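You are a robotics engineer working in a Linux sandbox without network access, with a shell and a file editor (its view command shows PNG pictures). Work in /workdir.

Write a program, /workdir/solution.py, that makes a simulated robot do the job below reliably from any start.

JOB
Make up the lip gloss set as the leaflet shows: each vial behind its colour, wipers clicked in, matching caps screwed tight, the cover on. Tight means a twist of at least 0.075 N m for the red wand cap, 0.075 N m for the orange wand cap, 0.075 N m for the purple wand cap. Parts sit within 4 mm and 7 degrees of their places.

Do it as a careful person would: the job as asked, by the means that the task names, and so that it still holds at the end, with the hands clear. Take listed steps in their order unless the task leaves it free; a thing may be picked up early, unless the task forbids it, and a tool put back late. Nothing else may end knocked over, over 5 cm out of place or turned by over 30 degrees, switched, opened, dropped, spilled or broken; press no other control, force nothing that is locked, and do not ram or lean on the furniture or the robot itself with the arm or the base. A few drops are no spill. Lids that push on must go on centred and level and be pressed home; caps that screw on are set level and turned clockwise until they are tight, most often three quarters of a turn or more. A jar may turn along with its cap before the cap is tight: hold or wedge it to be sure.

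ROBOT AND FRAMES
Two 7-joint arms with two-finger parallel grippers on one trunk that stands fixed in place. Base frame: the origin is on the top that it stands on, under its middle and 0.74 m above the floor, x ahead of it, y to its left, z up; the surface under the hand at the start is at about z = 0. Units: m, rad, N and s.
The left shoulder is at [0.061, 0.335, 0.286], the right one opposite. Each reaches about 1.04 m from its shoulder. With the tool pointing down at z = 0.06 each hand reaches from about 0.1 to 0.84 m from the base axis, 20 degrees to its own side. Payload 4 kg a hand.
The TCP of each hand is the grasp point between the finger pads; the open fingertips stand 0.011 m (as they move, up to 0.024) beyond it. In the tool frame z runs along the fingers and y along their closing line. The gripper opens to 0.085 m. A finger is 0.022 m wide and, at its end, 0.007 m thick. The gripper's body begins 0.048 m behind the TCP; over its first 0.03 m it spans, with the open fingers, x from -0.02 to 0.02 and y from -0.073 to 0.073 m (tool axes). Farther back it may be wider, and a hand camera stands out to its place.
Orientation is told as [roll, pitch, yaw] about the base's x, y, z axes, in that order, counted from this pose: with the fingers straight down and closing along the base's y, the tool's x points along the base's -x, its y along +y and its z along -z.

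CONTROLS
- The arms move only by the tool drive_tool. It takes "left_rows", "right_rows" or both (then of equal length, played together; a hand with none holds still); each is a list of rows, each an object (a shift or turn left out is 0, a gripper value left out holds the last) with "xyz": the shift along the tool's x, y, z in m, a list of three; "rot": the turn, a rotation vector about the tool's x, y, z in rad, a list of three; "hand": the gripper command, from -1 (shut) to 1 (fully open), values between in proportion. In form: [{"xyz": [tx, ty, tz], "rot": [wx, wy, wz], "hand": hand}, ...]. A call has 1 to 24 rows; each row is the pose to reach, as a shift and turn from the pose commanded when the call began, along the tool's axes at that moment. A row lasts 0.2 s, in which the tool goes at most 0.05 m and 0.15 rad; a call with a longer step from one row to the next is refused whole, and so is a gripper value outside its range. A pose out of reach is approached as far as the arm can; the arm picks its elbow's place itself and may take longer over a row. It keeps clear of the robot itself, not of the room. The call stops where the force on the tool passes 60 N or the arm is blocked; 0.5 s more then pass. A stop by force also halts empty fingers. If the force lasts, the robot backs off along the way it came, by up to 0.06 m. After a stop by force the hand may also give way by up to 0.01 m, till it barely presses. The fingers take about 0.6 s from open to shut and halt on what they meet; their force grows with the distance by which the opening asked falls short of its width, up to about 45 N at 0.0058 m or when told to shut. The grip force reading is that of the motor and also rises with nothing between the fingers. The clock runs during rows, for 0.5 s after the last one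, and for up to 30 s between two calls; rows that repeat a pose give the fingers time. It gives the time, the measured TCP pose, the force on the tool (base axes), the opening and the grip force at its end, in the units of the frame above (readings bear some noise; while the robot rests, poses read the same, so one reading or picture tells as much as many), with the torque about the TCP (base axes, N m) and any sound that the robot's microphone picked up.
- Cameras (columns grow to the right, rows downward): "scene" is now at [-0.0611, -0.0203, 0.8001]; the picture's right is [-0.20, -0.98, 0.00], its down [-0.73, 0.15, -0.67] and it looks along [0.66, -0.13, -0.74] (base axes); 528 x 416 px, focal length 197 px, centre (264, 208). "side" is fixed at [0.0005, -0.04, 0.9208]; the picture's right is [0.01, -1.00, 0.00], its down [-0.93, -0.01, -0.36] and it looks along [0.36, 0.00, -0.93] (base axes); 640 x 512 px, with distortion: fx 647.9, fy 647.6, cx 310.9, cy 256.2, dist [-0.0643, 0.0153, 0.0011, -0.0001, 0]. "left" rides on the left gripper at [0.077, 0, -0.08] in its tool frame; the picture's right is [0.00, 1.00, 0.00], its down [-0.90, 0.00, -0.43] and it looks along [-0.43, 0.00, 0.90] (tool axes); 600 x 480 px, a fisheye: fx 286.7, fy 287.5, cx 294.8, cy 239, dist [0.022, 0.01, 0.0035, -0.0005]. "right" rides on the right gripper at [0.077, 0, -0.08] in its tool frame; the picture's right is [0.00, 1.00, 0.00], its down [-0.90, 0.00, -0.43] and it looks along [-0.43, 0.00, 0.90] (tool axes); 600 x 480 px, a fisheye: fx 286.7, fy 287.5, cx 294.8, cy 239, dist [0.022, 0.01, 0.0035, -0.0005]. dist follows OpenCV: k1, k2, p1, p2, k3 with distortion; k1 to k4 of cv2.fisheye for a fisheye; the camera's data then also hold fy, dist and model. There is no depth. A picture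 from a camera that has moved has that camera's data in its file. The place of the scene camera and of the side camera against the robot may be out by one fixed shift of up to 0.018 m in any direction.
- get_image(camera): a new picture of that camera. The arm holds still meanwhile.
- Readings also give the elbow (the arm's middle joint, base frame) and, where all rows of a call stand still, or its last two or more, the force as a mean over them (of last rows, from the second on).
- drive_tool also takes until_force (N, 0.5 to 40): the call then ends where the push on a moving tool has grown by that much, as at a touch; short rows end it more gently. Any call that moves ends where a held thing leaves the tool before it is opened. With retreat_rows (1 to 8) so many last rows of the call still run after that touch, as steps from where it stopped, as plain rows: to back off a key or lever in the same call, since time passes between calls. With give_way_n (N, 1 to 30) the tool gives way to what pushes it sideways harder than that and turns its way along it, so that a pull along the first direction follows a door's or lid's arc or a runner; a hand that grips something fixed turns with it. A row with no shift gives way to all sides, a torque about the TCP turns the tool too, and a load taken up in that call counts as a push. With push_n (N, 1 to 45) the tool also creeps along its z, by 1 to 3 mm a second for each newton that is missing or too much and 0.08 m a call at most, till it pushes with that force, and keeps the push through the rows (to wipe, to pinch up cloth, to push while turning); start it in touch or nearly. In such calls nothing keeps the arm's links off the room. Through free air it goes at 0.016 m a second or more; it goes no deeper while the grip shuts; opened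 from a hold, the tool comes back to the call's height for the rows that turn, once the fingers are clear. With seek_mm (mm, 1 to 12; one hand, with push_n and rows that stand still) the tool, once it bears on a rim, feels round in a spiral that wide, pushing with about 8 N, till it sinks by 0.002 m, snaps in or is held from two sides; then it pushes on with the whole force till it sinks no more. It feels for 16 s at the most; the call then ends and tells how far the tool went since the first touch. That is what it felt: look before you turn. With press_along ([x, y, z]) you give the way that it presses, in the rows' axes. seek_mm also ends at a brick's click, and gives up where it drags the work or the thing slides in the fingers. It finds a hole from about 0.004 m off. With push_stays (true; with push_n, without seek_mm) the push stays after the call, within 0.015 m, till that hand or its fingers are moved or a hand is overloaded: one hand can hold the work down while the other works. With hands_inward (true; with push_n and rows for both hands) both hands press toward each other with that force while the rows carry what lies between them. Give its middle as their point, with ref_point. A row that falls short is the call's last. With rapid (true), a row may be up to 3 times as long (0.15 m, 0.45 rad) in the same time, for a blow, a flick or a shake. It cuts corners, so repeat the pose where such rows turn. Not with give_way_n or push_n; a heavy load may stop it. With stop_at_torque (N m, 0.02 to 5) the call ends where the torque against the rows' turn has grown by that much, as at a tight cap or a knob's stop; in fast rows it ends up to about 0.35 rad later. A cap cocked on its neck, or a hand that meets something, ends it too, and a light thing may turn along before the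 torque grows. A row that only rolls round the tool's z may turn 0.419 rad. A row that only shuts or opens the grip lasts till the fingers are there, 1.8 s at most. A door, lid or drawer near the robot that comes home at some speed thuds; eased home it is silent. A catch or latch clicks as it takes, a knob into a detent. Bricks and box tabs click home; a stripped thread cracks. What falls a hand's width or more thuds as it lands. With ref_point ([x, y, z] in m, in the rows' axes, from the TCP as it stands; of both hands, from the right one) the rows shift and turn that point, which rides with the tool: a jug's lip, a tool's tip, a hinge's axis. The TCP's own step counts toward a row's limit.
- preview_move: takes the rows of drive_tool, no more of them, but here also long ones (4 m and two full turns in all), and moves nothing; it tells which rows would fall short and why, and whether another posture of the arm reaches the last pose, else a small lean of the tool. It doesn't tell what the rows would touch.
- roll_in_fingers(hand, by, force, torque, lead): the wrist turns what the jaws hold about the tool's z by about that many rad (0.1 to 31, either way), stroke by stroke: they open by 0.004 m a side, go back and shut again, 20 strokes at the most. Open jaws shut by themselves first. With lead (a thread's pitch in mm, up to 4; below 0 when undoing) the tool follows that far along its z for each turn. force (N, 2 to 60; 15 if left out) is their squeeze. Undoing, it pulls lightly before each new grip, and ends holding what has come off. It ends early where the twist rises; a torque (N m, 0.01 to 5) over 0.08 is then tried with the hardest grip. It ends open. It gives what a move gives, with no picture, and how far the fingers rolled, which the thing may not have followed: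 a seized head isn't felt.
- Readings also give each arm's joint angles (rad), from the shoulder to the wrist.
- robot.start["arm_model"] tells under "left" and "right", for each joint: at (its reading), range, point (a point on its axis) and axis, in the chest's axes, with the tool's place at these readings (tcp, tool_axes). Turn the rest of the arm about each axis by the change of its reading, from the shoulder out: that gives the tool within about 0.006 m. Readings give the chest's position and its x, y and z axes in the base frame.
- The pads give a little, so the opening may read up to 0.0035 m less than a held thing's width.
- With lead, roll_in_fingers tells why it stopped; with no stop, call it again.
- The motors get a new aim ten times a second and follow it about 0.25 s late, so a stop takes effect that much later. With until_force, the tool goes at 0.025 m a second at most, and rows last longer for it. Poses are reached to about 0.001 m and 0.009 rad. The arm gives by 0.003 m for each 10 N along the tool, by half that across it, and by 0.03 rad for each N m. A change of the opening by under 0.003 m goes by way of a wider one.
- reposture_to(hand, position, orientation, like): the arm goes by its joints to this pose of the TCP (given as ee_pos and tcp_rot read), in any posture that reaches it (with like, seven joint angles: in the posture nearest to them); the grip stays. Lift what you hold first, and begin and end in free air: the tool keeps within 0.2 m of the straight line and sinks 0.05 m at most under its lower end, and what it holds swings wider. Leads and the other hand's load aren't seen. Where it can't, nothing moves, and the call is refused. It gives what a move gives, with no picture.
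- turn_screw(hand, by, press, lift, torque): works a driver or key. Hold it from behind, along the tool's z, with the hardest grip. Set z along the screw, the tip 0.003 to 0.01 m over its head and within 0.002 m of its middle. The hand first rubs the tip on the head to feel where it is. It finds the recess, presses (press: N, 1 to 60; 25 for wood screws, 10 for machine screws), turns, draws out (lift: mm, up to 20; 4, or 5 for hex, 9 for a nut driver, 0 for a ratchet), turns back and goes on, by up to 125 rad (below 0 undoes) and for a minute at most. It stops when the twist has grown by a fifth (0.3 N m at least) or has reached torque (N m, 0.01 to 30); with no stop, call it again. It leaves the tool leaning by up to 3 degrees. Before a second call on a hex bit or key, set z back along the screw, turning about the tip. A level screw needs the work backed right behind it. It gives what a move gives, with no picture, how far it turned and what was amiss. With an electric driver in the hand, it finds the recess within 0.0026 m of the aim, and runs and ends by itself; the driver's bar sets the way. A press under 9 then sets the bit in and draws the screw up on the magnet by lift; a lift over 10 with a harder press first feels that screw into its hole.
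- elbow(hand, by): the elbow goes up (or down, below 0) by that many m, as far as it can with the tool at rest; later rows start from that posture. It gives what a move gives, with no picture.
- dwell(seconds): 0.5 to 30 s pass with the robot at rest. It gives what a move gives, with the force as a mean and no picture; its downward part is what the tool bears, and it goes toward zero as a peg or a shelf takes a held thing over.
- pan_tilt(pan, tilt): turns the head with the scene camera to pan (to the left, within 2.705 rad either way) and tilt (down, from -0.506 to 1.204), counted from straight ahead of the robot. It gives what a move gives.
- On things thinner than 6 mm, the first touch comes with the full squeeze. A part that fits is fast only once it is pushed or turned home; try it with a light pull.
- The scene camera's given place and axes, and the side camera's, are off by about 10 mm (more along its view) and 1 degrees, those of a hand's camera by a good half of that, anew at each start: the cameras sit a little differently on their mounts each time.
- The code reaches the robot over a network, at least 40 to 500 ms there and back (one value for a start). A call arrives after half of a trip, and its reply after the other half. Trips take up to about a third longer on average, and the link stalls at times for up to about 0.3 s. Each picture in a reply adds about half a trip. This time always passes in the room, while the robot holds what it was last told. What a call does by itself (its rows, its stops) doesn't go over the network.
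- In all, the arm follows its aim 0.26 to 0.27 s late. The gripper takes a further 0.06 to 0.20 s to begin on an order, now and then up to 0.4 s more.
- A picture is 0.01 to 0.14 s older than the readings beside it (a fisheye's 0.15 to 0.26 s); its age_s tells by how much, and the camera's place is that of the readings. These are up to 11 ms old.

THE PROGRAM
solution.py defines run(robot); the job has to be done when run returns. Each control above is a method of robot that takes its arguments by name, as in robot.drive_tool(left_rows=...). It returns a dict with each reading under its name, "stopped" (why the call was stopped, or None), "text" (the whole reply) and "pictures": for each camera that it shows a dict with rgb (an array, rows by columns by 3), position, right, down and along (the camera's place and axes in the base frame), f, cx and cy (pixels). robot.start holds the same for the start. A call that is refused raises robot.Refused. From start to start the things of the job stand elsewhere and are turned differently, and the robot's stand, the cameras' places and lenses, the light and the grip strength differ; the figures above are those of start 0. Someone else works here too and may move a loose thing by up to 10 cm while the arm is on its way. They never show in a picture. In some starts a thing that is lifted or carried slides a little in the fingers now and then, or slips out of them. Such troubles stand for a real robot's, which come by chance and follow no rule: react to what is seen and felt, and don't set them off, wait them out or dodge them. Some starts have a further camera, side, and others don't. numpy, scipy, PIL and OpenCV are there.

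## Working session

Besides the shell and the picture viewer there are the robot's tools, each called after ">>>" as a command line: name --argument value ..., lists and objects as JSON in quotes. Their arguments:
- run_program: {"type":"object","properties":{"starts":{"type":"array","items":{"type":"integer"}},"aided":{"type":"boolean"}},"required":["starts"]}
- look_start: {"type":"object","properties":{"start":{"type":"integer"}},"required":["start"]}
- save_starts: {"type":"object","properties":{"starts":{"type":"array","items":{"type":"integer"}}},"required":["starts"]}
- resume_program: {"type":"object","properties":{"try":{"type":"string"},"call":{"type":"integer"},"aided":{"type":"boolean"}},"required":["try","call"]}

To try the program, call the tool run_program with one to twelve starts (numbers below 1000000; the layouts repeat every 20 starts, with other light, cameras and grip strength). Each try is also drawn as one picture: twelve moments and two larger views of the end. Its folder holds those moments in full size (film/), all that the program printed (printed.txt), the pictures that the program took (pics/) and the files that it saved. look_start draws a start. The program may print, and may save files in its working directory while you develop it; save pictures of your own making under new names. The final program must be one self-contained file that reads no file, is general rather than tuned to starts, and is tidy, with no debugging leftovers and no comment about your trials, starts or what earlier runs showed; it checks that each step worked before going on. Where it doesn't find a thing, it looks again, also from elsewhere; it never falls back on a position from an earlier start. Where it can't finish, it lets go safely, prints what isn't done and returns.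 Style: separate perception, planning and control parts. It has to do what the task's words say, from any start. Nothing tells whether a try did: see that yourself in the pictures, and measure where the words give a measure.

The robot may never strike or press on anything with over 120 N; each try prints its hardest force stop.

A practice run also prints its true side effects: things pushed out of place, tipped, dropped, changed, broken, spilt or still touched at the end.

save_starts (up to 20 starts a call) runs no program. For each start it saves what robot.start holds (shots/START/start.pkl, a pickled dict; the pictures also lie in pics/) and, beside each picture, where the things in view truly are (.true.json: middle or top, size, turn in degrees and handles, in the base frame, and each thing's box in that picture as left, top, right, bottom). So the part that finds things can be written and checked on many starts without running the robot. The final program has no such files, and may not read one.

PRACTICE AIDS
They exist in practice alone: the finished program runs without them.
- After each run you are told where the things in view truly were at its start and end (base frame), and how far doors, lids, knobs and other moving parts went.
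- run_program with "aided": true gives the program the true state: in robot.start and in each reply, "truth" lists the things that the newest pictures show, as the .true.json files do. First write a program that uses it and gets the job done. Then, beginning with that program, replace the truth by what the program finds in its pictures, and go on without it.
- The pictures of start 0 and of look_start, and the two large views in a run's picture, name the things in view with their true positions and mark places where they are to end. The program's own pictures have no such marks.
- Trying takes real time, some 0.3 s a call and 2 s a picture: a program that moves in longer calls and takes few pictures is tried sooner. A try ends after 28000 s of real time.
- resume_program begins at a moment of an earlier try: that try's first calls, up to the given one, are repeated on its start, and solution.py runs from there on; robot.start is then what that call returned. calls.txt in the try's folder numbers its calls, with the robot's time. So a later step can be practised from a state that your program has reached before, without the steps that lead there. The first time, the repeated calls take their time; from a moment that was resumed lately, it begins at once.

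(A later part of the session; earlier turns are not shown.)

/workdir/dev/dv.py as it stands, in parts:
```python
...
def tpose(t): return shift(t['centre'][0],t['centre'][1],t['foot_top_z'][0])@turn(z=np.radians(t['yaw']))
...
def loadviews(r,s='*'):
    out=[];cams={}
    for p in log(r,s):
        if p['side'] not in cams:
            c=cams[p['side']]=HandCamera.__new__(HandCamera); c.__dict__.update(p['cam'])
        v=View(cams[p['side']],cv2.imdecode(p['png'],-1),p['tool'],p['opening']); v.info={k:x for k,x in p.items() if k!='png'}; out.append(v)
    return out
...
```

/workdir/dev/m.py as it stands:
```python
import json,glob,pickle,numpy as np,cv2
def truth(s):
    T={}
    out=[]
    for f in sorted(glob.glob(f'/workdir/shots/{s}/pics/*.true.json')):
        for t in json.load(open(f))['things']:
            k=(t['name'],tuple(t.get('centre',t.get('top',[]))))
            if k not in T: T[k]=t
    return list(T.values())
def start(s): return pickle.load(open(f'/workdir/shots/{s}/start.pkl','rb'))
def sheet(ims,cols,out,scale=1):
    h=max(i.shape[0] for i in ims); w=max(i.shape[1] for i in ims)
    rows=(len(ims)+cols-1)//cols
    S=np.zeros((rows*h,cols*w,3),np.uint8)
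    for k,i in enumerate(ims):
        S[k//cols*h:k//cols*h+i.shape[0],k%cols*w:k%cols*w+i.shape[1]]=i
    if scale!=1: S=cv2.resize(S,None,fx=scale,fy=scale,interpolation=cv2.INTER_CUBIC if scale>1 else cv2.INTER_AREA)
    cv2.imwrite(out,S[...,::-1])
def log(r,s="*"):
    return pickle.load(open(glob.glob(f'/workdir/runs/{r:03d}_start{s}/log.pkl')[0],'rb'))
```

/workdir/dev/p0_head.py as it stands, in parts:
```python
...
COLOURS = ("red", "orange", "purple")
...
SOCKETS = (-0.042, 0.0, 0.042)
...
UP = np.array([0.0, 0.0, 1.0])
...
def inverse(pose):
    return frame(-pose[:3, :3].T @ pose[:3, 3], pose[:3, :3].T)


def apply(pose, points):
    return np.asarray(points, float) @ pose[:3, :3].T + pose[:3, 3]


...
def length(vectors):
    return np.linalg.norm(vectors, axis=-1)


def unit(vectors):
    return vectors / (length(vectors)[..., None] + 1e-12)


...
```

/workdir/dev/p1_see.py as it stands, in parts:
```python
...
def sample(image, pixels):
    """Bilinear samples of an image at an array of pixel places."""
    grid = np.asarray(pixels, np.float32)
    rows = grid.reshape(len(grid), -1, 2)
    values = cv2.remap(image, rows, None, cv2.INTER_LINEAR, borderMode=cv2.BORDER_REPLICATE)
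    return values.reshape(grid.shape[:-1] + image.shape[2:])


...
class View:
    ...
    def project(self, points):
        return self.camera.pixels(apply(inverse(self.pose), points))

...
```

```bash
cd /workdir/dev; python3 - <<'E'
from dv import *
# rectify label face, boards and leaflet side to read off dimensions
def rect(v,P,u,w,nu,nw,k):
    g=np.stack(np.meshgrid(np.arange(nu)-nu/2+.5,np.arange(nw)-nw/2+.5),-1)*k
    pts=np.array(P)+g[...,:1]*u+g[...,1:]*w
    im=np.clip(sample(v.rgb,v.project(pts)),0,255).astype(np.uint8)
    return im
V=loadviews(11,9); T={t['name']:t for t in truth(9)}
ims=[]
S_=tpose(T['gloss stand'])
c=sorted(V[:26],key=lambda v:unit(apply(inverse(S_),v.eye))[1]+3*length(v.eye-S_[:3,3]))
for v in c[:2]:
    im=rect(v,apply(S_,[0,-.018,.02]),S_[:3,0],-UP,640,200,.00025); im[100::40,::8]=255; im[100::-40,::8]=255; im[::8,320::40]=255; ims.append(im)
for n,k in(('wand board',12),('vial board',20)):
    B=tpose(T[n]); im=rect(V[k],apply(B,[0,0,.009]),B[:3,0],-B[:3,1],640,440,.0005); im[220::20,::6]=255; im[220::-20,::6]=255; im[::6,::20]=255; ims.append(im)
B=tpose(T['wand board']); im=rect(V[12],apply(B,[0,0,.064]),B[:3,0],-B[:3,1],640,440,.0005); im[220::20,::6]=255; im[220::-20,::6]=255; im[::6,::20]=255; ims.append(im)
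B=tpose(T['gloss set leaflet']); im=rect(V[25],apply(B,[-.21,0,.1]),B[:3,1],-UP,640,440,.0005); im[220::20,::6]=255; im[220::-20,::6]=255; im[::6,::20]=255; ims.append(im)
sheet(ims,2,'../view/a.png')
st=start(0); print(st['arm_model']['left']['range'])
for s in range(20):
    T={t['name']:t for t in truth(s)}; S_=tpose(T['gloss stand']); P=apply(S_,[[x,0,0] for x in SOCKETS])[:,:2]
    B=inverse(tpose(T['wand board']))
    print(s,'L %.2f R %.2f pole %.2f leaf %.2f'%(length(P-[.06,.335]).min(),length(P-[.06,-.335]).min(),length(P).min(),T['gloss set leaflet']['centre'][0]-.097-P[:,0].max()),[tuple(np.round(apply(B,T[c+' wand cap']['centre'])*1e3).astype(int).tolist()) for c in COLOURS])
E
```

```text
[[-3.05433, 3.05433], [-2.19911, 2.19911], [-3.05433, 3.05433], [0.03491, 2.53073], [-3.05433, 3.05433], [-2.04204, 2.04204], [-3.05433, 3.05433]]
0 L 0.44 R 0.51 pole 0.40 leaf 0.06 [(55, -44, 55), (-71, -64, 54), (0, -45, 55)]
1 L 0.34 R 0.50 pole 0.31 leaf 0.06 [(55, -45, 55), (-55, -45, 55), (0, -45, 55)]
2 L 0.14 R 0.58 pole 0.31 leaf 0.29 [(54, -46, 55), (-69, -27, 54), (14, -24, 54)]
3 L 0.11 R 0.67 pole 0.37 leaf 0.28 [(55, -44, 55), (-61, -24, 54), (0, -44, 55)]
4 L 0.29 R 0.31 pole 0.11 leaf 0.35 [(55, -45, 55), (-55, -45, 55), (0, -45, 55)]
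5 L 0.24 R 0.56 pole 0.32 leaf 0.19 [(55, -44, 55), (-54, -45, 55), (1, -45, 55)]
6 L 0.40 R 0.28 pole 0.17 leaf 0.18 [(55, -45, 55), (-55, -45, 55), (0, -45, 55)]
7 L 0.27 R 0.47 pole 0.24 leaf 0.17 [(54, -45, 55), (-56, -44, 55), (-16, -27, 54)]
8 L 0.27 R 0.43 pole 0.20 leaf 0.21 [(55, -45, 55), (-56, -45, 55), (0, -45, 55)]
9 L 0.36 R 0.38 pole 0.21 leaf 0.17 [(55, -44, 55), (-55, -45, 55), (0, -45, 55)]
10 L 0.43 R 0.39 pole 0.33 leaf 0.09 [(55, -45, 55), (-55, -45, 55), (1, -45, 55)]
11 L 0.36 R 0.43 pole 0.28 leaf 0.11 [(56, -45, 55), (-55, -45, 55), (0, -45, 55)]
12 L 0.34 R 0.47 pole 0.34 leaf 0.06 [(55, -45, 55), (-54, -45, 55), (0, -45, 55)]
13 L 0.33 R 0.43 pole 0.27 leaf 0.15 [(56, -45, 55), (-55, -45, 55), (0, -45, 55)]
14 L 0.30 R 0.45 pole 0.23 leaf 0.06 [(55, -46, 55), (-55, -45, 55), (-1, -45, 55)]
15 L 0.34 R 0.44 pole 0.27 leaf 0.12 [(56, -45, 55), (-55, -46, 55), (0, -45, 55)]
16 L 0.35 R 0.40 pole 0.24 leaf 0.09 [(54, -46, 55), (-55, -45, 55), (-1, -44, 55)]
17 L 0.26 R 0.50 pole 0.31 leaf 0.07 [(56, -45, 55), (-55, -45, 55), (-8, -63, 55)]
18 L 0.37 R 0.38 pole 0.27 leaf 0.15 [(55, -45, 55), (-55, -46, 55), (1, -45, 55)]
19 L 0.34 R 0.41 pole 0.24 leaf 0.11 [(35, -64, 54), (-56, -44, 55), (-8, -65, 54)]
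```

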